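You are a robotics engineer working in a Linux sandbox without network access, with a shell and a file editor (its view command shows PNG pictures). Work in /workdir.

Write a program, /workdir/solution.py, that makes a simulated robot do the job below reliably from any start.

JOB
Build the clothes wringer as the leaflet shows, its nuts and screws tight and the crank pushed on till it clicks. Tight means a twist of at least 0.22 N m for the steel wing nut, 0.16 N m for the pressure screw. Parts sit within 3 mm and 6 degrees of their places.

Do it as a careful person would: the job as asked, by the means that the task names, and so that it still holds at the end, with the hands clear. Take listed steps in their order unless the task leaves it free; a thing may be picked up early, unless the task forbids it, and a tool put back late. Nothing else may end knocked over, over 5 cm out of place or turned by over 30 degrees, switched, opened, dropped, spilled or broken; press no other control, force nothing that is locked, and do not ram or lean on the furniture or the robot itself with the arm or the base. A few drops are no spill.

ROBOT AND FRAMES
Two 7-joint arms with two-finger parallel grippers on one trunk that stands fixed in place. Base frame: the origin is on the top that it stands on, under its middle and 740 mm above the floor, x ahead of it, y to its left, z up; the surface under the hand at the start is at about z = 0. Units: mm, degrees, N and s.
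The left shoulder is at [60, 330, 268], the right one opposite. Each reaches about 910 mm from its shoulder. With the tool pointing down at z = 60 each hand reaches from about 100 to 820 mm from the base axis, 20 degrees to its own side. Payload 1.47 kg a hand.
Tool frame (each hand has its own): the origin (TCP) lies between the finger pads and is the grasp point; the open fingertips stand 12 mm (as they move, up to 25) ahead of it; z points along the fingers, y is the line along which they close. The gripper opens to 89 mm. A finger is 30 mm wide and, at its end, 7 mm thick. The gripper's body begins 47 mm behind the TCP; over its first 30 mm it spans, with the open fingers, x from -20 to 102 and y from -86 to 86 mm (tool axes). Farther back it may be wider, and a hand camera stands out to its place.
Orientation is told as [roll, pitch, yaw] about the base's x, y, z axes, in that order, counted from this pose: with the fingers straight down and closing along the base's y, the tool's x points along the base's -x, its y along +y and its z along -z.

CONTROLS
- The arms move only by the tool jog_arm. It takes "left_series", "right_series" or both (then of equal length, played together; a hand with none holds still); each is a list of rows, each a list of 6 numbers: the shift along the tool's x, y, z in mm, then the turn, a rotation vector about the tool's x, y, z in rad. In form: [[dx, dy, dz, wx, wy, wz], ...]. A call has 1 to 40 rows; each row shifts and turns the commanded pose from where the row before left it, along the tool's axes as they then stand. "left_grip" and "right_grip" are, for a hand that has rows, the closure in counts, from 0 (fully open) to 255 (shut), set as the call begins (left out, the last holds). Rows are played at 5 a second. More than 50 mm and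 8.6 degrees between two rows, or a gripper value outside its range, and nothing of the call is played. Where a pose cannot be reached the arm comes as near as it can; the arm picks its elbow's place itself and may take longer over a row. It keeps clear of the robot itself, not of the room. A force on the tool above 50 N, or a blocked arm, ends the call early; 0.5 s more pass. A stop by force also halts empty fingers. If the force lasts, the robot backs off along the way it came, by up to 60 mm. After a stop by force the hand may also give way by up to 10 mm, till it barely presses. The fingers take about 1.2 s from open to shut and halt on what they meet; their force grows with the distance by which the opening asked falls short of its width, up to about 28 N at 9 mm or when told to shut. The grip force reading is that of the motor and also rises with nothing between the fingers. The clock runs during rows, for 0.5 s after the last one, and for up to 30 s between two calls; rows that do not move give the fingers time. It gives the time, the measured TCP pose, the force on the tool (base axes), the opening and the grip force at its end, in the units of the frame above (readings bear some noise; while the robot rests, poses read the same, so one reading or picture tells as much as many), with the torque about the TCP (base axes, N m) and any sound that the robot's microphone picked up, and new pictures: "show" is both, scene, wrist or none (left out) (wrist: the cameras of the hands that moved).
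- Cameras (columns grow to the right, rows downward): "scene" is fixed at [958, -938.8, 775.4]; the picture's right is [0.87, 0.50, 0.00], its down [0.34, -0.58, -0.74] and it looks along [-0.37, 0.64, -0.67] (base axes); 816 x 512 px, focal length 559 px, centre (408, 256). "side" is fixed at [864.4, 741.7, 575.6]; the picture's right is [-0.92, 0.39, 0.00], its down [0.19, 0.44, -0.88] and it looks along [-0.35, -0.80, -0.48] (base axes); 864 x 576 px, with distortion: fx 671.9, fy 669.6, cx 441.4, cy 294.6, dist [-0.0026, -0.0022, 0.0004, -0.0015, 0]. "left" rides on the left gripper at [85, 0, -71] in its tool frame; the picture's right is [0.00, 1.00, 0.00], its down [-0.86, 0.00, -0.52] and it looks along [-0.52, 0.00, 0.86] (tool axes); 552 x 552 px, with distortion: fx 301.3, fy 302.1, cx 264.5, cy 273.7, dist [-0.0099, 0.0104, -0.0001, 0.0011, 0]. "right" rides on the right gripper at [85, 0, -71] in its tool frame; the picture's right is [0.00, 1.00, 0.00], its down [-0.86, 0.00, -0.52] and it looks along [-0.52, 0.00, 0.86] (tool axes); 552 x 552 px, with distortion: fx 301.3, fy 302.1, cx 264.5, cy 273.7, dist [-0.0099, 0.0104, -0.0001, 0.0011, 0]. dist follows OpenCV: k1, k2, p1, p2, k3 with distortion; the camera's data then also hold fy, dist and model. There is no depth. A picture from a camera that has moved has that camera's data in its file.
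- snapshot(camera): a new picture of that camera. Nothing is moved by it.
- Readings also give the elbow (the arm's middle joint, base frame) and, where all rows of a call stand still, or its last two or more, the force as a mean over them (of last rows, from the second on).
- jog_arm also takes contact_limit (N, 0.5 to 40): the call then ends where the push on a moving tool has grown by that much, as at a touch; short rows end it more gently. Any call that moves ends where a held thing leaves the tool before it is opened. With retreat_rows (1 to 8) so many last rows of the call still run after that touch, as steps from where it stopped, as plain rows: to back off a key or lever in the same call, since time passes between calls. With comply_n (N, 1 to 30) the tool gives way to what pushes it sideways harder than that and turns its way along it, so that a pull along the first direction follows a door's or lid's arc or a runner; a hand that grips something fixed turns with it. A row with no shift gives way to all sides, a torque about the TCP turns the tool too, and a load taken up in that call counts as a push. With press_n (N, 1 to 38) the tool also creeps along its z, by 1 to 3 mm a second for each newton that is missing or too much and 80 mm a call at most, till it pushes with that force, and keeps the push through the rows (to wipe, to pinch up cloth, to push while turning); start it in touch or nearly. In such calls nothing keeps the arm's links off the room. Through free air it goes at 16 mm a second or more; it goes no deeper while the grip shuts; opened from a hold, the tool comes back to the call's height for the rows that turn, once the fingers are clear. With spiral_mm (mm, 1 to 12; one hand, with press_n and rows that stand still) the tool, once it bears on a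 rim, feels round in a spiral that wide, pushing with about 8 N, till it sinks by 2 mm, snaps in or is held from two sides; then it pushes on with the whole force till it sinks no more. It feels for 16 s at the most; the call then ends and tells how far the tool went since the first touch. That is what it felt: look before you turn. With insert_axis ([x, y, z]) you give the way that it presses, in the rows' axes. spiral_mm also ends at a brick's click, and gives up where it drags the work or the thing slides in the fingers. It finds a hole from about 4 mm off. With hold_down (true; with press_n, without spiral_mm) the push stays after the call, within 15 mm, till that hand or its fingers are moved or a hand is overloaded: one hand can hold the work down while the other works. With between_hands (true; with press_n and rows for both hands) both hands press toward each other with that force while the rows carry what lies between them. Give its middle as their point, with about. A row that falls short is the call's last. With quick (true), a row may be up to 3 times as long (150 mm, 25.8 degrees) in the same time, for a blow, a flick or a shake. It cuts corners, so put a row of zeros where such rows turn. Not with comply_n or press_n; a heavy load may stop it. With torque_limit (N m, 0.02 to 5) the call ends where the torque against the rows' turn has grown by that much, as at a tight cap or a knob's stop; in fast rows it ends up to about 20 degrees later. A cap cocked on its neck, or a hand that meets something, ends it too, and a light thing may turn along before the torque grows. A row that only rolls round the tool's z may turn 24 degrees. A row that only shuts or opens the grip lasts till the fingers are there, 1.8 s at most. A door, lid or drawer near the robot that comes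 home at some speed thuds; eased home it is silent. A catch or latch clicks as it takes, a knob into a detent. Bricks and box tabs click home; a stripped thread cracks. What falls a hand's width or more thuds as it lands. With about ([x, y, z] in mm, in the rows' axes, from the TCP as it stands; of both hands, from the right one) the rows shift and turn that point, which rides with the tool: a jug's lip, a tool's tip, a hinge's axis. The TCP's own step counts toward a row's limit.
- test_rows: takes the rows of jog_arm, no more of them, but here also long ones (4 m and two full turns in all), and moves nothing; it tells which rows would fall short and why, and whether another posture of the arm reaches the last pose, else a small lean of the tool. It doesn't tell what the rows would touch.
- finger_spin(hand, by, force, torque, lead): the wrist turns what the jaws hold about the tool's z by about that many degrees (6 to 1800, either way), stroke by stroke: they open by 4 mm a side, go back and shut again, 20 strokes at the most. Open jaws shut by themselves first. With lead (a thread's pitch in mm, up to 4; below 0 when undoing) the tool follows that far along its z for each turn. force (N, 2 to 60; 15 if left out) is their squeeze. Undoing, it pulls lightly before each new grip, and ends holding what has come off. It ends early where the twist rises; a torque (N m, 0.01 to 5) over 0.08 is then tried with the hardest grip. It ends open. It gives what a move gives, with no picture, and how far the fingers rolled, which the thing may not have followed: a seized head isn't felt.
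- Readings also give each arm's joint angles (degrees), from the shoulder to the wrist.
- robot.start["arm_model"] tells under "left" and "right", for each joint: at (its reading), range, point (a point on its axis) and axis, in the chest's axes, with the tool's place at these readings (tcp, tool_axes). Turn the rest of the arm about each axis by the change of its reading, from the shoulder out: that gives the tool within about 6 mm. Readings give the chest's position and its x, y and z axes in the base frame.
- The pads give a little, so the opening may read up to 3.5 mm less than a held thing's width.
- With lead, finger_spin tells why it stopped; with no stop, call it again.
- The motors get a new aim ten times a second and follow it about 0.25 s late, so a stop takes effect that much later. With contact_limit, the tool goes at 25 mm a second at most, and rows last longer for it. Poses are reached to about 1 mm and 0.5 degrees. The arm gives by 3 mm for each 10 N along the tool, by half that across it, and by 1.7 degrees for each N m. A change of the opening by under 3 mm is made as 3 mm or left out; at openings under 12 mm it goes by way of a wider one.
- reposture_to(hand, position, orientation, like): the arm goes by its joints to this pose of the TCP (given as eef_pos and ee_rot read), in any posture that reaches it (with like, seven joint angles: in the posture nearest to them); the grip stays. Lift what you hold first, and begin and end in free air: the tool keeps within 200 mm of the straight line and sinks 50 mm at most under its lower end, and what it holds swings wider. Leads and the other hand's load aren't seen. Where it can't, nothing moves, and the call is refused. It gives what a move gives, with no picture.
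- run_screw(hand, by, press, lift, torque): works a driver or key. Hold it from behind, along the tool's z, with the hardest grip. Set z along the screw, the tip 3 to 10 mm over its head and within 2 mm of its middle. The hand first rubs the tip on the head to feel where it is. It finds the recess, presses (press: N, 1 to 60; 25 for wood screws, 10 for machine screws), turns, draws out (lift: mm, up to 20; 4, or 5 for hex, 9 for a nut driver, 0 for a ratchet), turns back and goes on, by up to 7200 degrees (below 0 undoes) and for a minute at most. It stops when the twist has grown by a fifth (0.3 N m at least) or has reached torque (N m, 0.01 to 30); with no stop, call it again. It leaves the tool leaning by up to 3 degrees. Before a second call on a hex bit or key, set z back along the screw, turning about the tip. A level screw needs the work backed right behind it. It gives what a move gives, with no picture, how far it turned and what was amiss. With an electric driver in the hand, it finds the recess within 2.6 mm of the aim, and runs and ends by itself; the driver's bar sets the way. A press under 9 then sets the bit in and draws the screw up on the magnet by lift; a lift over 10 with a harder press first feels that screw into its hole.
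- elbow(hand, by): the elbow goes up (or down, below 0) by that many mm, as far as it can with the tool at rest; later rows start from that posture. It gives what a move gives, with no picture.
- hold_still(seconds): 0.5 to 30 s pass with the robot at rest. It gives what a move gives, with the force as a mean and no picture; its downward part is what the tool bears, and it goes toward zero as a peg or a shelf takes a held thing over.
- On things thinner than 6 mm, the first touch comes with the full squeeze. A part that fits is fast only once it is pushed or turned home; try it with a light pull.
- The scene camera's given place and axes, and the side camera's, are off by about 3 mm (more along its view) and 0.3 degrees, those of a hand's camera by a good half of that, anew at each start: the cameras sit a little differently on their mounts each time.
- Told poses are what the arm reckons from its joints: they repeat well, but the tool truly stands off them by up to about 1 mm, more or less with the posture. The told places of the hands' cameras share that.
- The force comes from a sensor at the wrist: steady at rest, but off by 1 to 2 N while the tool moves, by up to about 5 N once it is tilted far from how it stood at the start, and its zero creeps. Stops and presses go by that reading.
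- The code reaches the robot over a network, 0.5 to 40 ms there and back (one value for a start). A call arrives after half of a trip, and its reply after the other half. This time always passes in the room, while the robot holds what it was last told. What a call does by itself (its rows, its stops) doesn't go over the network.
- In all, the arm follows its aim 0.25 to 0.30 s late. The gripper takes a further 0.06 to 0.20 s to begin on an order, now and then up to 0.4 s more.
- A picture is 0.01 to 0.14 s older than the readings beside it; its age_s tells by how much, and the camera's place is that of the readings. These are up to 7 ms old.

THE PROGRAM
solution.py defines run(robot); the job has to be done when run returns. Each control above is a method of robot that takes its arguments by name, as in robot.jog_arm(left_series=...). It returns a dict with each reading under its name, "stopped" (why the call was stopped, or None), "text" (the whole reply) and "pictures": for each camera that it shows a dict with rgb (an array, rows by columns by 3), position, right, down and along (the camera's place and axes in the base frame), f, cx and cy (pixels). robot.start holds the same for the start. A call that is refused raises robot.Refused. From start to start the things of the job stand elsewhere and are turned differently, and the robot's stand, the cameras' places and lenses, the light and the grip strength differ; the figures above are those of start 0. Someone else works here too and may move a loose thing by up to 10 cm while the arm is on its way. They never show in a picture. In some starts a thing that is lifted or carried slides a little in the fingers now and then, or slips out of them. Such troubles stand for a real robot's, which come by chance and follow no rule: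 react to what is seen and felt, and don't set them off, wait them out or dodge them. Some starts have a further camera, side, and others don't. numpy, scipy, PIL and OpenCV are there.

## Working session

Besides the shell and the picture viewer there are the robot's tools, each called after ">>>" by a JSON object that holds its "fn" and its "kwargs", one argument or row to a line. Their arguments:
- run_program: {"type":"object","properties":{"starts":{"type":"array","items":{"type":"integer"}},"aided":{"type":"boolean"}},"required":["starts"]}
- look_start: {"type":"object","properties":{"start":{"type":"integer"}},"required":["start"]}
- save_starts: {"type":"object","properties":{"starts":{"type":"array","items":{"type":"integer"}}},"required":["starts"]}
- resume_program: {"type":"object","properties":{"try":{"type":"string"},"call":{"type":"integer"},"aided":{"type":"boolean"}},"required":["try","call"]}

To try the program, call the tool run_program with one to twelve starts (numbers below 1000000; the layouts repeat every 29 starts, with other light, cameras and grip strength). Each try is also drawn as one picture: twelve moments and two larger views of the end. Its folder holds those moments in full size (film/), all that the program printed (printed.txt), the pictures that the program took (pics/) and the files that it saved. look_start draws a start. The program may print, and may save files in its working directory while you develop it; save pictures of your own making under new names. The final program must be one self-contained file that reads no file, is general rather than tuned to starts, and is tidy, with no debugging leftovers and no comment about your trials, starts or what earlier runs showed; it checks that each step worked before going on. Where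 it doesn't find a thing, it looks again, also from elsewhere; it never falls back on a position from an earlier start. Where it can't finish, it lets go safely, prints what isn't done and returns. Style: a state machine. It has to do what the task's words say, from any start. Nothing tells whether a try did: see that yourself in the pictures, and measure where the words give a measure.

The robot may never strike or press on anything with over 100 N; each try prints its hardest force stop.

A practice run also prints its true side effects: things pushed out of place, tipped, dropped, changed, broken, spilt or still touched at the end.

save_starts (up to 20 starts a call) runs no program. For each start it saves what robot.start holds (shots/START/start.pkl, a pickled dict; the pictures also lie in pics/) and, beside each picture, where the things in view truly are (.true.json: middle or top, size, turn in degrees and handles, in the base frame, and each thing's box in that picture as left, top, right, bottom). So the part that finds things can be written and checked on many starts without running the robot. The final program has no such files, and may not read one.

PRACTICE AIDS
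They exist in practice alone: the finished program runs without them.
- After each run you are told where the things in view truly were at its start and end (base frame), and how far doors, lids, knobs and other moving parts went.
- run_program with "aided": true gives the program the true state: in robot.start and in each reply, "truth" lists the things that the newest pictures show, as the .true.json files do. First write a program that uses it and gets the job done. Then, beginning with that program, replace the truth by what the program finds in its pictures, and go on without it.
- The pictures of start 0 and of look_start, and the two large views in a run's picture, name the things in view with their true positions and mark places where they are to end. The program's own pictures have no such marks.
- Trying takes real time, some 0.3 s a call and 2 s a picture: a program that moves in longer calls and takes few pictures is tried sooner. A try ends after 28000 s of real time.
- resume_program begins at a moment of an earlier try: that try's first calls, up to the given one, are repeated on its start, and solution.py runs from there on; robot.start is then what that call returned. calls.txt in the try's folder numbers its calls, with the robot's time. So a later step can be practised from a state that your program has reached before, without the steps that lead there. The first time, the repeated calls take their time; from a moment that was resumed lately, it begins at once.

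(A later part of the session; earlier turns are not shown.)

```bash
cd /workdir/dev; cat p70_job.py
```

```text
# ---------------------------------------------------------------- the job

PATIENCE = 7


class Job:
    """The state machine. Each state is a method that returns the next state."""

    def __init__(self, robot):
        self.robot, readings = robot, dict(robot.start)
        self.left, self.right = self.arms = [Arm(robot, side, readings) for side in ('left', 'right')]
        self.bench, self.frame_known, self.todo = None, False, list(STEPS)
        self.step = self.thing = self.plan = self.site = self.way = self.last_seen = None
        self.ways_out, self.setbacks, self.searches, self.clicked = [], 0, 0, False

    @property
    def arm(self):
        return self.plan.arm

    def run(self):
        state = self.wake
        while state:
            try:
                state = state()
            except (Setback, self.robot.Refused) as trouble:
                print(f'Setback: {trouble}')
                self.setbacks += 1
                state = self.recover if self.setbacks < PATIENCE + 3 else None
        if self.todo:
            print('Not done:', ', '.join(step.name for step in self.todo))

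    # ---- getting about

    def home(self, arm):
        return upright((400, -600, 380), 150) if arm is self.right else upright((600, 330, 380), 180)

    def park(self, arm):
        if gap(arm.pose, self.home(arm))[0] > 20:
            arm.travel(self.home(arm), self.bench.ceiling)

    def go(self, arm, goal, opening=None):
        """Takes a hand to a pose, with the other arm out of its way."""
        self.park(self.right if arm is self.left else self.left)
        arm.travel(goal, self.bench.ceiling, opening)

    def look_at(self, spot, distance, choice=0, thing=None):
        """A picture of a spot by the handiest arm: from above, or aslant from where most of a built-in thing shows.

        Further choices look from other sides.
        """
        options = []
        for arm, yaw in itertools.product(self.arms, range(0, 360, 45 if thing else 90)):
            tool = upright((0, 0, 0), yaw_of(self.bench.frame) + yaw, -10 if thing else 14)
            tool = shifted(tool, spot - apply(tool @ CAMERA, (0, -0.15 * distance, distance)))
            skin = apply(tool, hand_shape(89).skin)
            tool = shifted(tool, Z * max(0.0, np.max(self.bench.ceiling(skin) - skin[:, 2])))
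            if arm.chain.solve(tool) is not None:
                hidden = self.bench.hidden(thing, (tool @ CAMERA)[:3, 3]) if thing else 0
                options.append((strain(arm, tool) + gap(arm.pose, tool)[0] / 600 + 8 * hidden, arm, tool))
        if not options:
            raise Setback('no hand can look there')
        _, arm, tool = sorted(options, key=lambda option: option[0])[choice % len(options)]
        self.go(arm, tool, 89)
        return arm.look()

    # ---- looking round

    def wake(self):
        for arm in (self.right, self.left):
            arm.move(shifted(arm.aim, Z * (390 - arm.aim[2, 3])), pace=45)
        self.left.unwind(self.home(self.left))
        self.right.unwind(upright((480, -150, 350), 180, 6))
        return self.find_frame

    def find_frame(self):
        sort = KINDS['frame']
        if self.bench:
            self.park(self.left)
        for x, y in ((480, -150), (520, -40), (440, -280)):
            self.right.travel(upright((x, y, 350), 180, 6), lambda points: 280.0, 89)
            view = self.right.look()
            guesses = sweep(view, FRAME, np.eye(4), (470, y), 230, sort.period, 4)
            where, likely = max((track(view, FRAME, guess, sort.doubt) for _, guess in guesses), key=lambda found: found[1])
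            if likely > 0.55 * sort.usual:
                self.bench = self.bench or Bench()
                self.bench.set_frame(where if where[1, 0] > 0 else where @ flat(0, 0, 0, 180))
                return self.survey
        raise Setback('the frame is not to be seen')

    def tray_spot(self, side):
        return self.bench.frame[:3, 3] + ((60, side * 330, 0) if side else (165, 0, 0))

    def survey(self):
        """Each hand measures the frame from three sides, which also settles its camera, and looks over its trays."""
        bench, sightings = self.bench, []
        x, y, _ = bench.frame[:3, 3]
        for arm, side, trays in ((self.left, 1, (1,)), (self.right, -1, (0, -1))):
            views = []
            for yaw in (180 + side * 90, 180, 180 - side * 150):
                self.go(arm, upright((x, y + side * 85, 295), yaw, 10), 89)
                views.append(arm.look())
            arm.mount, frame = calibrate(views, bench.frame, bench.built())
            if arm is self.left:
                bench.set_frame(frame)
            else:
                arm.rebase(flat(*bench.frame[:3, 3], yaw_of(bench.frame)) @ inverse(flat(*frame[:3, 3], yaw_of(frame))))
            for tray in trays if bench.missing() else ():
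                spot = self.tray_spot(tray)
                self.go(arm, upright(spot + (-15, 0, 260 if tray else 240), 180, 14))
                view = arm.look()
                bench.add_tray(view, tray, spot[:2])
                sightings += bench.sightings(view, bench.missing(), spot[:2], 220)
        bench.take_in(sightings)
        self.frame_known = True
        return self.choose

    def search(self):
        """Looks for a part where it was seen last, then over the trays and the frame, each time from another side."""
        spots = [self.tray_spot(side) for side in (0, -1, 1)] + [self.bench.frame[:3, 3] - (110, 0, 0)]
        if self.last_seen is not None:
            spots.insert(0, self.last_seen * (1, 1, 0))
        turn, index = divmod(self.searches, len(spots))
        if turn == 2:
            print(f'No {self.step.kind} is to be found that can be taken.')
            return self.finish
        self.searches += 1
        view = self.look_at(spots[index], 330 if self.step.long else 260, turn)
        self.bench.review(view)
        self.bench.take_in(self.bench.sightings(view, self.bench.missing(), spots[index][:2], 190))
        return self.choose

    # ---- taking a part

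    def choose(self):
        self.thing = self.plan = self.way = None
        if not self.todo or self.setbacks >= PATIENCE:
            return self.finish
        if not self.frame_known:
            return self.find_frame
        self.step = self.todo[0]
        loose = self.bench.loose(self.step.kind)
        found = make_plan(self.bench, self.arms, loose, self.step)
        if found:
            self.thing, self.plan = found
            return self.approach
        found = make_detour(self.bench, self.arms, loose, self.step)
        if found:
            self.step, self.thing, self.plan = found
            return self.approach
        for thing in loose:
            self.forget(thing)
        return self.search

    def forget(self, thing):
        """Gives up a part as it was known. If a single picture was all that spoke for it, it is doubted there."""
        self.bench.things.remove(thing)
        if len(thing.views) == 1:
            self.bench.doubted.append(thing)
            self.searches = max(self.searches - 1, 0)
        if len(thing.views) != 1 or self.last_seen is None:
            self.last_seen, self.searches = thing.pose[:3, 3], 0

    def approach(self):
        """Comes down to the part in two stages and measures it at each."""
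        arm, thing, plan = self.arm, self.thing, self.plan
        self.go(arm, shifted(thing.pose @ plan.grip.pose @ pose((0, 0, -30)), Z * 70), plan.opening)
        if self.bench.measure(thing, arm.look()) < 0.55:
            raise Setback(f'the {thing.kind} is no longer where it was')
        if not self.bench.room_for(thing.pose @ plan.grip.pose, plan.opening, thing, 0.2):
            self.setbacks += 1
            return self.choose
        self.ways_out = [arm.aim]
        arm.move(thing.pose @ plan.grip.pose @ pose((0, 0, -28)), rest=1)
        near = arm.look()
        shown = likeness(near, thing.shape, thing.pose, self.bench.solids(thing)) is not None
        if shown and self.bench.measure(thing, near) < 0.45:
            raise Setback(f'the {thing.kind} is no longer where it was')
        return self.take

    def take(self):
        arm, thing, grip = self.arm, self.thing, self.plan.grip
        tool = thing.pose @ grip.pose
        near = tool @ pose((0, 0, -20))
        self.ways_out.append(arm.aim)
        grip.cost += 1.5
        if arm.play(arm.way_to(near, 5) + arm.way_to(tool, 3.5, start=near), contact_limit=5):
            raise Setback(f'the fingers met something beside the {thing.kind}')
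        miss = (inverse(arm.pose) @ tool)[:3, 3] * (1, 0, 1)
        arm.grip(0)
        if not arm.holds(grip.width):
            raise Setback(f'the fingers shut to {arm.opening:.1f} mm on the {thing.kind}')
        grip.cost -= 1.5
        arm.load, thing.views, self.ways_out = (thing.shape, pose(miss) @ inverse(grip.pose)), (), []
        arm.move(shifted(arm.aim, Z * 32), pace=8, contact_limit=18)
        return self.carry

    # ---- putting it in

    def over(self, height):
        """The tool's pose that has the held part at a height on its way in."""
        return self.site @ self.step.before(self.plan.goal, height) @ inverse(self.arm.load[1])

    def gauge(self, view):
        """Where a picture shows the held part, and whether it has slid in the fingers."""
        (shape, held), into = self.arm.load, np.kron(np.eye(2), self.plan.grip.pose[:3, :3] ** 2)
        usual, slid = (track(view, shape, view.tool @ held, np.sqrt(into @ doubt ** 2), self.bench.wringer())
                       for doubt in (spread(0.7, 0.4, 0.7, 0.3, 0.6, 0.2), spread(1.5, 0.5, 4, 1.5, 5, 0.3)))
        clearly = self.thing.kind != 'spring' and slid[1] > max(usual[1] + 0.1, 0.6 * KINDS[self.thing.kind].usual)
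        return (slid if clearly else usual)[0], clearly

    def compare(self):
        """Measures the held part and the frame in one picture."""
        arm, view = self.arm, self.arm.look()
        where, _ = self.gauge(view)
        arm.load = (self.thing.shape, inverse(view.tool) @ where)
        if self.step.lasting:
            others = [(self.thing.shape, where)] + self.bench.built()
            self.site = refine([view], FRAME, self.site, self.site, spread(1, 1, 0.4, 0.1, 0.1, 0.2), others)
            if (likeness(view, FRAME, self.site, others) or 1) < 0.4 * KINDS['frame'].usual:
                self.frame_known = False
                raise Setback('the frame is no longer where it was')

    def carry(self):
        arm, step = self.arm, self.step
        self.site, self.way = self.bench.frame, None
        outside = step.standoff(self.over(step.rims[0] + 4))
        aside = step.long and step.lasting and not step.aslant
        self.go(arm, shifted(outside, X * 65 + Z * max(0.0, 285 - outside[2, 3])) if aside else outside)
        self.compare()
        if aside:
            self.go(arm, step.standoff(self.over(step.rims[0] + 4)))
        self.ways_out = [arm.aim]
        arm.move(self.over(step.rims[0] + 6), pace=12, rest=3)
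        self.compare()
        self.way = Way(arm, step, self.site, self.plan.goal)
        self.way.line_up(step.rims[0] + 2)
        return self.insert

    def insert(self):
        step, way, release = self.step, self.way, self.plan.release
        bears = way.descend(release or (0 if step.aslant else -5))
        if bears and way.height > release + step.lands:
            return self.try_beside
        return self.thread if step.twist else self.let_go

    def try_beside(self):
        """The part has caught on something: unless it has slid in the fingers, it is tried a little aside."""
        way = self.way
        height = way.height
        way.step_aside()
        if way.hunt.tries > 7:
            raise Setback(f'the {self.step.name} does not go in')
        if way.hunt.tries % 3 == 1 and self.gauge(self.arm.look())[1]:
            raise Setback(f'the {self.step.name} has slid in the fingers')
        way.line_up(height + 2)
        return self.insert

    def thread(self):
        """Gives a nut or screw its first turn under a light push, and tries with a light pull if it has taken."""
        way = self.way
        third = (self.arm.chain.winding(self.arm.aim) - 40) / 3
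        for _ in range(3):
            way.turn(third, way.told - self.step.pitch / 3, 8)
            way.trim()
        height = way.height
        way.go(height + 1, height + 2.2)
        if way.force[2] < -2.5:
            way.go(height)
            return self.tighten
        way.go(height + 3)
        way.turn(-3 * third, height + 3, 8)
        way.go(height)
        return self.try_beside

    def tighten(self):
        """Turns the wings half round at a time, and in small steps once they begin to resist."""
        arm, step, way, grip = self.arm, self.step, self.way, self.plan.grip
        height, snug = way.height, False
        arm.load, way.hold = None, inverse(grip.pose)
        for _ in range(70):
            if arm.chain.winding(arm.aim) < 45:
                way.turn(-180, height, 22.5, opening=46, rest=0)
                arm.grip(0)
                if arm.opening < grip.width / 2:
                    break
                height = max(height - step.pitch / 2, -1)
                way.feel()
                way.trim()
            if snug or way.turn(arm.chain.winding(arm.aim) - 40, height, 15, torque_limit=0.1):
                way.turn(2, height, 2)
            snug = way.torque[2] > 0.1
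            if way.torque[2] > 1.5 * step.twist:
                return self.let_go
            way.trim()
        raise Setback(f'the {step.name} does not come tight')

    def let_go(self):
        arm, thing = self.arm, self.thing
        thing.pose = arm.pose @ self.way.hold @ inverse(self.step.axes(self.plan.goal))
        arm.grip(parting_opening(self.plan.grip))
        arm.load = self.way = None
        away = self.step.standoff(arm.aim)
        arm.move(away if self.step.aslant else shifted(away, Z * 20), pace=10, rest=1)
        self.ways_out = []
        if not self.step.lasting:
            thing.pose = self.site @ self.plan.goal
            return self.choose
        return self.press_crank if thing.kind == 'crank' else self.check

    def prop(self, end, x, z, opening):
        """The pose in which the fingertips bear on the frame's end with their corners."""
        lean = rot(Y, end * 30) @ rot(Z, 90 + end * 90) @ DOWN
        return self.site @ pose((x, 0, z) - lean @ (-15.5, 0, fingertip(opening)), lean)

    def press_crank(self):
        """The right hand backs the far post while the left one pushes the crank's hub home."""
        hub = (inverse(self.site) @ self.thing.pose)[0, 3] + 6.3
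        self.go(self.right, self.prop(-1, -152, 104, 30), 30)
        self.left.travel(self.prop(1, hub + 12, 110, 0), self.bench.ceiling, 0)
        vice = Vice(self.arms, self.site)
        self.right.line(self.prop(-1, -126, 104, 30), pace=1.5, contact_limit=3)
        self.left.line(self.prop(1, 165, 110, 0), pace=1.5, contact_limit=3)
        vice.shift(0 * vice.OUTWARD)
        for _ in range(28):
            if not vice.clicked and vice.push < 44:
                vice.add(5)
        for _ in range(10):
            if vice.push > 5:
                vice.add(-9)
        for _ in range(2):
            vice.shift(10 * vice.OUTWARD)
        self.clicked |= vice.clicked
        self.park(self.right)
        return self.check

    def seat(self):
        """Where the part should now be, in the frame's axes."""
        goal, left = self.plan.goal, inverse(self.site) @ self.thing.pose
        if self.thing.kind == 'board':
            return flat(0, np.sign(goal[1, 3]) * 53, 78, 0)
        if self.thing.kind == 'crank':
            return pose((162, 0, 110), rot(X, -90))
        return flat(*goal[:3, 3], yaw_of(left)) if self.step.twist else goal

    def inspect(self, seat):
        """Where the part is seen about its seat, and how clearly; if need be, it is looked at from three sides."""
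        thing, sort, looks = self.thing, KINDS[self.thing.kind], []
        doubts = [np.where(sort.doubt < 1e-3, sort.doubt, doubt)
                  for doubt in (spread(1, 1, 1.5, 1.5, 1.5, 1), spread(2.5, 2.5, 10, 5, 4, 2))]
        thing.pose = seat
        for choice in range(3):
            view = self.look_at(seat[:3, 3], 230, choice, thing)
            seated, astray = (track(view, thing.shape, seat, doubt, self.bench.wringer()) for doubt in doubts)
            if seated[1] > max(0.7 * sort.usual, astray[1] - 0.3 * sort.usual):
                return seated[0], seated[1] / sort.usual
            looks += [(seated[0], seated[1] / sort.usual), (astray[0], astray[1] / sort.usual - 0.3)]
        return max(looks, key=lambda look: look[1])

    def check(self):
        """Looks whether the part sits in its place. One that is seen beside it is taken, or pressed, again."""
        thing, seat = self.thing, self.seat()
        thing.pose, likely = self.inspect(self.site @ seat)
        if likely < 0.5:
            raise Setback(f'the {self.step.name} is not to be seen in its place')
        astray = np.any(np.greater(gap(thing.pose, self.site @ seat), (5, 12)))
        if thing.kind == 'crank' and not self.clicked:
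            self.setbacks += 1
            return self.press_crank if self.setbacks < PATIENCE else self.finish
        if astray and thing.kind != 'crank' and not self.step.twist and make_plan(self.bench, self.arms, [thing], self.step):
            self.setbacks += 1
            return self.choose
        thing.seat = seat
        self.bench.set_frame(self.bench.frame)
        self.todo.pop(0)
        self.setbacks, self.searches, self.last_seen, self.bench.doubted = 0, 0, None, []
        return self.choose

    # ---- trouble, and the end

    def recover(self):
        """Backs out; then tries again with the part in hand, lays it back, or looks for it anew."""
        if not self.plan:
            return self.choose if self.bench else self.find_frame if self.setbacks < 3 else None
        arm, step, way = self.arm, self.step, self.way
        arm.play([], rest=3)
        if arm.load and not arm.holds(self.plan.grip.width):
            self.thing.pose, arm.load = arm.pose @ arm.load[1], None
        if not arm.load:
            arm.grip(parting_opening(self.plan.grip) if way else self.plan.opening)
        elif way and way.told < step.rims[0] + 4:
            way.go(*np.arange(way.told + 3, step.rims[0] + 8, 3), contact_limit=10)
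        while self.ways_out:
            arm.move(self.ways_out.pop(), pace=10)
        if not arm.load and way and step.lasting and not step.twist:
            self.way = None
            return self.check
        if not arm.load:
            self.forget(self.thing)
            self.thing = self.plan = self.way = None
            return self.search
        if step.lasting and (not self.frame_known or self.setbacks % 3 == 0 or self.setbacks >= PATIENCE):
            self.plan.grip.cost += 1.5
            self.plan.goal, self.plan.release = inverse(self.bench.frame) @ self.thing.pose, 0.0
            self.step = laying_down(step, self.plan.goal)
        return self.carry

    def finish(self):
        for arm in self.arms:
            self.park(arm)
        return None


def run(robot):
    Job(robot).run()
```

```bash
cd /workdir/dev; cat p50_arm.py p65_way.py
```

```text
# ---------------------------------------------------------------- the arms

class Setback(Exception):
    """A step did not work out as it should."""


def upright(position, yaw, pitch=0.0):
    """A tool pose with the fingers down, pitched so that the camera looks more steeply."""
    return pose(position, rot(Z, yaw) @ rot(Y, pitch) @ DOWN)


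def lean_and_yaw(tool):
    """Splits a tool's orientation into its lean from straight down (rotation vector) and its yaw."""
    axis = np.cross(-Z, tool[:3, 2])
    lean = unit(axis) * np.arctan2(np.linalg.norm(axis), -tool[2, 2])
    return lean, yaw_of(Rotation.from_rotvec(-lean).as_matrix() @ tool[:3, :3] @ DOWN)


def paced(poses, pace, turn):
    """Takes poses from a finely drawn path at most `pace` mm and `turn` degrees apart, easing in and out."""
    steps = np.array([untwist(inverse(a) @ b) for a, b in zip(poses, poses[1:])])
    effort = np.maximum(np.linalg.norm(steps[:, :3], axis=1) / pace,
                        np.degrees(np.linalg.norm(steps[:, 3:], axis=1)) / turn)
    marks = np.r_[0, np.cumsum(effort + 1e-9)]
    ramp = max(1.0, pace / 10)
    for count in itertools.count(1):
        speeds = np.minimum(1, np.minimum(np.arange(1, count + 1), np.arange(count, 0, -1)) / ramp)
        if speeds.sum() >= marks[-1] - 1e-6:
            break
    places = np.interp(np.cumsum(speeds) / speeds.sum() * marks[-1], marks, np.arange(len(marks)))
    indices = np.minimum(places.astype(int), len(steps) - 1)
    return [poses[i] @ twist(steps[i] * (place - i)) for i, place in zip(indices, places)]


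def nearest(path, tool):
    """The pose on a path that lies nearest to the given one."""
    fine = [a @ twist(untwist(inverse(a) @ b) * share)
            for a, b in zip(path, path[1:]) for share in np.linspace(0, 1, 17)]
    return min(fine, key=lambda near: np.hypot(*gap(near, tool)))


class Chain:
    """An arm's joints, to tell beforehand whether and how it reaches a pose with its elbow up."""

    def __init__(self, model, chest):
        self.at, self.limits = np.array(model['at']), np.array(model['range'])
        self.axes, self.points = unit(model['axis']) @ chest[:3, :3].T, apply(chest, model['point'])
        self.tool = chest @ pose(model['tcp'], np.array(model['tool_axes']).T)
        self.shoulder = self.points[0]

    def forward(self, angles):
        """The tool's pose, and each joint's axis and point."""
        turns = Rotation.from_rotvec(self.axes * np.radians(angles - self.at)[:, None]).as_matrix()
        moved, axes, points = np.eye(4), [], []
        for turn, axis, point in zip(turns, self.axes, self.points):
            axes.append(moved[:3, :3] @ axis)
            points.append(apply(moved, point))
            moved = moved @ pose(point - turn @ point, turn)
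        return moved @ self.tool, np.array(axes), np.array(points)

    def bearing(self, tool):
        """The direction of the wrist from the shoulder."""
        wrist = apply(tool, (0, 0, -247)) - self.shoulder
        return float(np.degrees(np.arctan2(wrist[1], wrist[0])))

    def winding(self, tool):
        """How far the wrist is turned from its stop, from 0 to 360."""
        return (lean_and_yaw(tool)[1] - self.bearing(tool)) % 360

    def wound_yaw(self, tool):
        """The tool's yaw, counted so that going evenly between two values never crosses the wrist's stop."""
        return self.bearing(tool) + self.winding(tool)

    def stretch(self, tool):
        """How much of its length the arm needs."""
        wrist = apply(tool, (0, 0, -247)) - self.shoulder
        return float(np.hypot(np.hypot(*wrist[:2]) + 76 * tool[2, 2], wrist[2]) / 649)

    def solve(self, tool):
        """The joint angles for a pose, or None if it is out of reach or near a joint's stop."""
        if self.stretch(tool) > 0.965 or not 15 < self.winding(tool) < 345:
            return None
        angles = np.array([0.0, 15, 0, 85, 0, 70, 0])
        now, axes, _ = self.forward(angles)
        angles[0] = axes[0, 2] * (self.bearing(tool) - self.bearing(now))
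        angles[6] = axes[6, 2] * (self.winding(tool) - self.winding(now))
        free = [0, 1, 3, 4, 5, 6]
        for _ in range(25):
            now, axes, points = self.forward(angles)
            miss = np.r_[(tool - now)[:3, 3] / 300, Rotation.from_matrix(tool[:3, :3] @ now[:3, :3].T).as_rotvec()]
            if np.linalg.norm(miss) < 3e-3:
                within = np.all((angles > self.limits[:, 0] + 12) & (angles < self.limits[:, 1] - 12))
                return angles if within and angles[5] > 12 and abs(angles[4]) < 100 else None
            rates = np.c_[np.cross(axes, now[:3, 3] - points) / 300, axes][free].T
            step = np.degrees(np.linalg.solve(rates.T @ rates + 1e-4 * np.eye(6), rates.T @ miss))
            angles[free] += step * min(1.0, 25 / np.abs(step).max())
        return None


class Arm:
    """One arm with its gripper and camera.

    aim: the pose that it was last told.
    mount: how its camera is off from its given place.
    shift: what makes its readings agree with those of the other arm.
    load: the shape that it holds, and that shape's pose in the tool's axes.
    """

    def __init__(self, robot, side, readings):
        self.robot, self.side, self.readings = robot, side, readings
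        chest = pose(readings['chest position'], np.array(readings['chest axes']).T)
        self.chain = Chain(readings['arm_model'][side], chest)
        self.mount, self.shift, self.load = np.eye(4), np.eye(4), None
        self.aim, self.told_opening = self.pose, self.opening

    def read(self, name):
        return np.array(self.readings[f'{self.side}_{name}'], float)

    @property
    def pose(self):
        turn = Rotation.from_euler('xyz', self.read('ee_rot'), degrees=True).as_matrix()
        return self.shift @ pose(self.read('eef_pos'), turn @ DOWN)

    @property
    def opening(self):
        return float(self.read('grip_width'))

    @property
    def wrench(self):
        """Force and torque on the tool, in the base's axes."""
        averaged = f'{self.side}_mean force' in self.readings
        return np.r_[self.read('mean force' if averaged else 'ft_force'), self.read('wrist_torque')]

    def holds(self, width):
        return max(width - 4, width / 2) < self.opening < width + 2.5

    def rebase(self, shift):
        self.shift, self.aim = shift @ self.shift, shift @ self.aim

    def call(self, control, **arguments):
        reply = getattr(self.robot, control)(**arguments)
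        for key in [key for key in self.readings if key.endswith('mean force')]:
            del self.readings[key]
        self.readings.update(reply)
        return reply

    def play(self, poses, opening=None, rest=0, **options):
        """Goes through the poses and stays for `rest` rows; tells why it was stopped, if it was."""
        poses = list(poses) + [poses[-1] if len(poses) else self.aim] * rest
        if opening is not None:
            options[f'{self.side}_grip'], self.told_opening = closure(opening), opening
        for first in range(0, len(poses), 40):
            path = [self.aim] + poses[first:first + 40]
            rows = [np.round(untwist(inverse(a) @ b), 6).tolist() for a, b in zip(path, path[1:])]
            stopped = self.call('jog_arm', **{f'{self.side}_series': rows}, **options)['stopped']
            if stopped and "on the row's line" not in stopped:
                self.aim = self.pose
            else:
                self.aim = nearest(path, self.pose) if stopped else path[-1]
            if stopped:
                return stopped
        return None

    def way_to(self, goal, pace=30.0, turn=7.0, start=None):
        start = self.aim if start is None else start
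        way = untwist(inverse(start) @ goal)
        return paced([start @ twist(way * share) for share in np.linspace(0, 1, 9)], pace, turn)

    def line(self, goal, pace=30.0, turn=7.0, **options):
        return self.play(self.way_to(goal, pace, turn), **options)

    def move(self, goal, pace=30.0, **options):
        """Goes straight through free air."""
        stopped = self.line(goal, pace, **options)
        if stopped:
            raise Setback(f'the {self.side} arm was stopped: {stopped}')

    def grip(self, opening):
        """Opens or shuts the fingers on the spot and waits for them."""
        self.play([], opening, rest=2)

    def travel(self, goal, ceiling, opening=None):
        """Goes to a pose over everything in the way; ceiling(points) is the height that the points must keep."""
        start, body = self.aim, hand_shape(int(min(89, max(self.told_opening, self.opening, opening or 0)))).skin[::3]
        if self.load:
            body = np.vstack([body, apply(self.load[1], self.load[0].skin)])
        ends = [np.r_[end[:3, 3], lean_and_yaw(end)[0], self.chain.wound_yaw(end)] for end in (start, goal)]
        ways = np.linspace(*ends, 40)
        path = [pose(way[:3], Rotation.from_rotvec(way[3:6]).as_matrix() @ rot(Z, way[6]) @ DOWN) for way in ways]
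        needs = np.array([way[2] + np.max(ceiling(spots) - spots[:, 2])
                          for way, spots in zip(ways, (apply(tool, body) for tool in path))])
        stride = max(np.linalg.norm(ways[1, :2] - ways[0, :2]), 2 * abs(ways[1, 6] - ways[0, 6]), 0.5)
        apart = np.maximum(np.abs(np.arange(40)[:, None] - np.arange(40)) - 1, 0) * stride
        heights = np.maximum(ways[:, 2], np.max(needs - 1.5 * apart, 1))
        path = [start] + [shifted(tool, Z * (height - tool[2, 3])) for tool, height in zip(path, heights)] + [goal]
        stopped = self.play(paced(path, 36.0 if self.load else 48.0, 8.2), opening, rest=1)
        if not stopped and np.any(np.greater(gap(self.pose, goal), (2.5, 0.7))):
            self.play([], rest=2)
            self.aim = self.pose
            stopped = self.line(goal, rest=2)
        if stopped or np.any(np.greater(gap(self.pose, goal), (5, 2))):
            self.aim = self.pose
            raise Setback(f'the {self.side} arm did not arrive: {stopped or "it fell short"}')
        self.raise_elbow()

    def raise_elbow(self):
        """Keeps the elbow from drifting aside, where it would meet the wall or the leaflet."""
        angles = self.chain.solve(self.aim)
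        sag = 0 if angles is None else self.chain.forward(angles)[2][3, 2] - self.read('elbow')[2]
        if sag > 15:
            self.call('elbow', hand=self.side, by=float(sag))

    def unwind(self, goal):
        """Goes by its joints to a pose in free air, with the elbow up and the wrist unwound."""
        told = inverse(self.shift) @ goal
        orientation = Rotation.from_matrix(told[:3, :3] @ DOWN).as_euler('xyz', degrees=True)
        stopped = self.call('reposture_to', hand=self.side, position=told[:3, 3].tolist(),
                            orientation=orientation.tolist(), like=self.chain.solve(goal).tolist())['stopped']
        self.aim = self.pose if stopped else goal

    def look(self):
        picture = self.robot.snapshot(camera=self.side)['pictures'][self.side]
        return View(picture, self.opening, self.mount, self.shift)
# ---------------------------------------------------------------- putting a part in by feel

class Hunt:
    """Narrows down where an opening lies from the places at which a part has caught on its rim."""

    def __init__(self, step):
        self.play, self.ends = np.array(step.play), SIDES if step.long else (0,)
        self.guesses = np.random.default_rng(0).normal(size=(900, 3)) * (1.2, 1.0, 0.8 * step.long)
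        self.weights, self.tries = np.ones(len(self.guesses)), 0

    def passes(self, offsets, end):
        x, y, swing = np.moveaxis(self.guesses[:, None] - offsets, -1, 0)
        return 1 / (1 + ((x / self.play[0]) ** 2 + ((y + end * swing) / self.play[1]) ** 2) ** 3)

    def caught(self, offset, lever, slope):
        """Takes in a touch at this offset, felt `lever` mm along the part; a bevel pushes toward the opening."""
        for end in self.ends:
            passing = self.passes(offset[None], end)[:, 0]
            self.weights *= 0.3 + passing if end * lever < -70 else 1.05 - passing
        x, y, swing = (self.guesses - offset).T
        self.weights *= 1 + 0.7 * np.tanh(2.5 * unit(np.c_[x, y + swing * np.clip(lever / POST, -1, 1)]) @ slope)
        self.tries += 1

    def best(self):
        tries = self.guesses[:300]
        return tries[np.argmax(self.weights @ np.prod([self.passes(tries, end) for end in self.ends], 0))]


class Way:
    """The line along which a held part goes to its goal.

    An offset from the line is two shifts and a swing, the latter in mm at the posts. The part is to keep
    to the `wanted` offset; as the joints lag a little, another one has to be `asked` for.
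    """

    GIVE = np.array([0.25, 0.25, 4.5])
    NOISE = np.array([0.7, 0.7, 0.06])

    def __init__(self, arm, step, frame, goal):
        self.arm, self.step = arm, step
        self.line, self.hold = frame @ goal @ step.axes(goal), arm.load[1] @ step.axes(goal)
        self.wanted, self.asked, self.spin = np.zeros(3), np.zeros(3), 0.0
        self.free, self.hunt, self.lowest = arm.wrench, Hunt(step), np.inf
        self.feel()

    def tool(self, height):
        x, y, swing = self.asked
        return self.line @ flat(x, y, height, np.degrees(swing / POST) - self.spin) @ inverse(self.hold)

    def part(self, tool):
        return inverse(self.line) @ tool @ self.hold

    @property
    def told(self):
        return self.part(self.arm.aim)[2, 3]

    def feel(self):
        """Takes the part's height and offset, and the load on it, from the latest readings."""
        where = self.part(self.arm.pose)
        self.height, self.lowest = where[2, 3], min(self.lowest, where[2, 3])
        self.offset = np.r_[where[:2, 3], np.radians(yaw_of(where)) * POST * self.step.long]
        self.force, self.torque = (self.arm.wrench - self.free).reshape(2, 3) @ self.line[:3, :3]
        self.aside = np.r_[self.force[:2], self.torque[2] * self.step.long]

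    def trim(self):
        """Gives way to guides that push the part aside, and elsewhere makes up for the lag."""
        give = self.GIVE * np.sign(self.aside) * np.maximum(np.abs(self.aside) - self.NOISE, 0)
        self.wanted = np.where(give == 0, self.wanted, (self.wanted + self.offset + give) / 2)
        self.asked = self.asked + np.clip(np.where(give == 0, self.wanted - self.offset, give), -1.5, 1.5)

    def play(self, poses, opening=None, rest=2, **limit):
        """Tells whether the limit was met."""
        stopped = self.arm.play(poses, opening, rest, **limit)
        if stopped and 'asked' not in stopped:
            raise Setback(stopped)
        self.feel()
        return bool(stopped)

    def go(self, *heights, **limit):
        return self.play([self.tool(height) for height in heights], **limit)

    def line_up(self, height):
        for above in (2.4, 1.2, 0):
            self.go(height + above)
            self.trim()

    def near_rim(self, height):
        return any(-3.5 < height - rim < 5 for rim in (*self.step.rims, 0))

    def stretch(self, floor):
        """The next heights on the way down, close together about a rim, and the force that is to stop them."""
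        heights, slow = [self.told], self.near_rim(self.told)
        while heights[-1] > floor and self.near_rim(heights[-1]) == slow:
            heights.append(max(floor, heights[-1] - (1.0 if slow or self.near_rim(heights[-1] - 3.5) else 4.5)))
        return heights[1:], 3 if slow else 6

    def bears(self):
        """Pushes on a little at a time; tells whether the part stays where it is or only rubs in its guides."""
        start = self.lowest
        stops = start < self.step.lands or any(abs(start - rim) < 3.5 for rim in self.step.rims)
        for push in np.arange(1, 5 if stops else 8) * 1.1:
            self.go(min(start - push, self.told))
            if self.height < start - 1:
                return False
            rubbing = 0.8 * np.linalg.norm(self.aside * (1, 1, 1000 / POST))
            if self.force[2] > np.clip(rubbing, 2.5 if stops else 7, 7):
                break
            self.trim()
        return True

    def descend(self, floor):
        """Goes down till the part bears on something or has come to the floor; tells whether it bears."""
        self.lowest = self.height
        while self.told > floor + 0.1:
            heights, limit = self.stretch(floor)
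            touched = self.go(*heights, contact_limit=limit) or self.force[2] > 1.5
            if self.height < floor + 1:
                break
            if touched and self.bears():
                return True
            self.trim()
        return False

    def step_aside(self):
        """Lifts the part off what it has caught on, and chooses the next place to try."""
        lever = inverse(self.hold)[0, 3] - 1000 * self.torque[1] / max(self.force[2], 1)
        self.hunt.caught(self.offset, lever, self.force[:2] / max(self.force[2], 3))
        self.go(self.height + 2, self.height + 4.5)
        best = self.hunt.best()
        self.wanted, self.asked = best, self.asked + best - self.wanted

    def turn(self, by, height, pace, opening=None, **options):
        """Goes to a height and turns the part clockwise about its axis; tells whether a limit was met."""
        poses, count = [self.arm.aim] * (opening is not None) + [self.tool(height)], int(np.ceil(abs(by) / pace))
        for _ in range(count):
            self.spin += by / count
            poses.append(self.tool(height))
        stopped = self.play(poses, opening, **options)
        self.spin -= wrap(yaw_of(self.part(self.arm.aim)) + self.spin)
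        return stopped


class Vice:
    """Both hands, pushing toward each other along the wringer."""

    OUTWARD = np.outer(SIDES, X)
    GIVE = np.array([0.45, 0.2, 0.2])

    def __init__(self, arms, frame):
        self.arms, self.axes, self.clicked = arms, frame[:3, :3], False
        self.free = self.forces = np.zeros((2, 3))
        self.shift(0 * self.OUTWARD)
        self.free = self.forces

    @property
    def push(self):
        return self.forces[0, 0]

    def shift(self, shifts):
        """Shifts both hands at once, in the frame's axes; then feels and listens."""
        rows = {f'{arm.side}_series': [[*(self.axes @ shift @ arm.aim[:3, :3]).tolist(), 0, 0, 0]] + [[0] * 6] * 2
                for arm, shift in zip(self.arms, shifts)}
        reply = self.arms[0].call('jog_arm', **rows)
        for arm, shift in zip(self.arms, shifts):
            arm.aim = arm.pose if reply['stopped'] else shifted(arm.aim, self.axes @ shift)
        self.forces = np.array([arm.wrench[:3] @ self.axes for arm in self.arms]) - self.free
        self.clicked |= bool(re.search('heard:.*(snap|click)', reply['text']))

    def add(self, force):
        """Changes the push by about so much, and keeps it straight."""
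        excess = self.forces - self.OUTWARD * np.clip(self.push + force, 0, 47)
        self.shift(np.clip(excess * self.GIVE, -4, 4))
```

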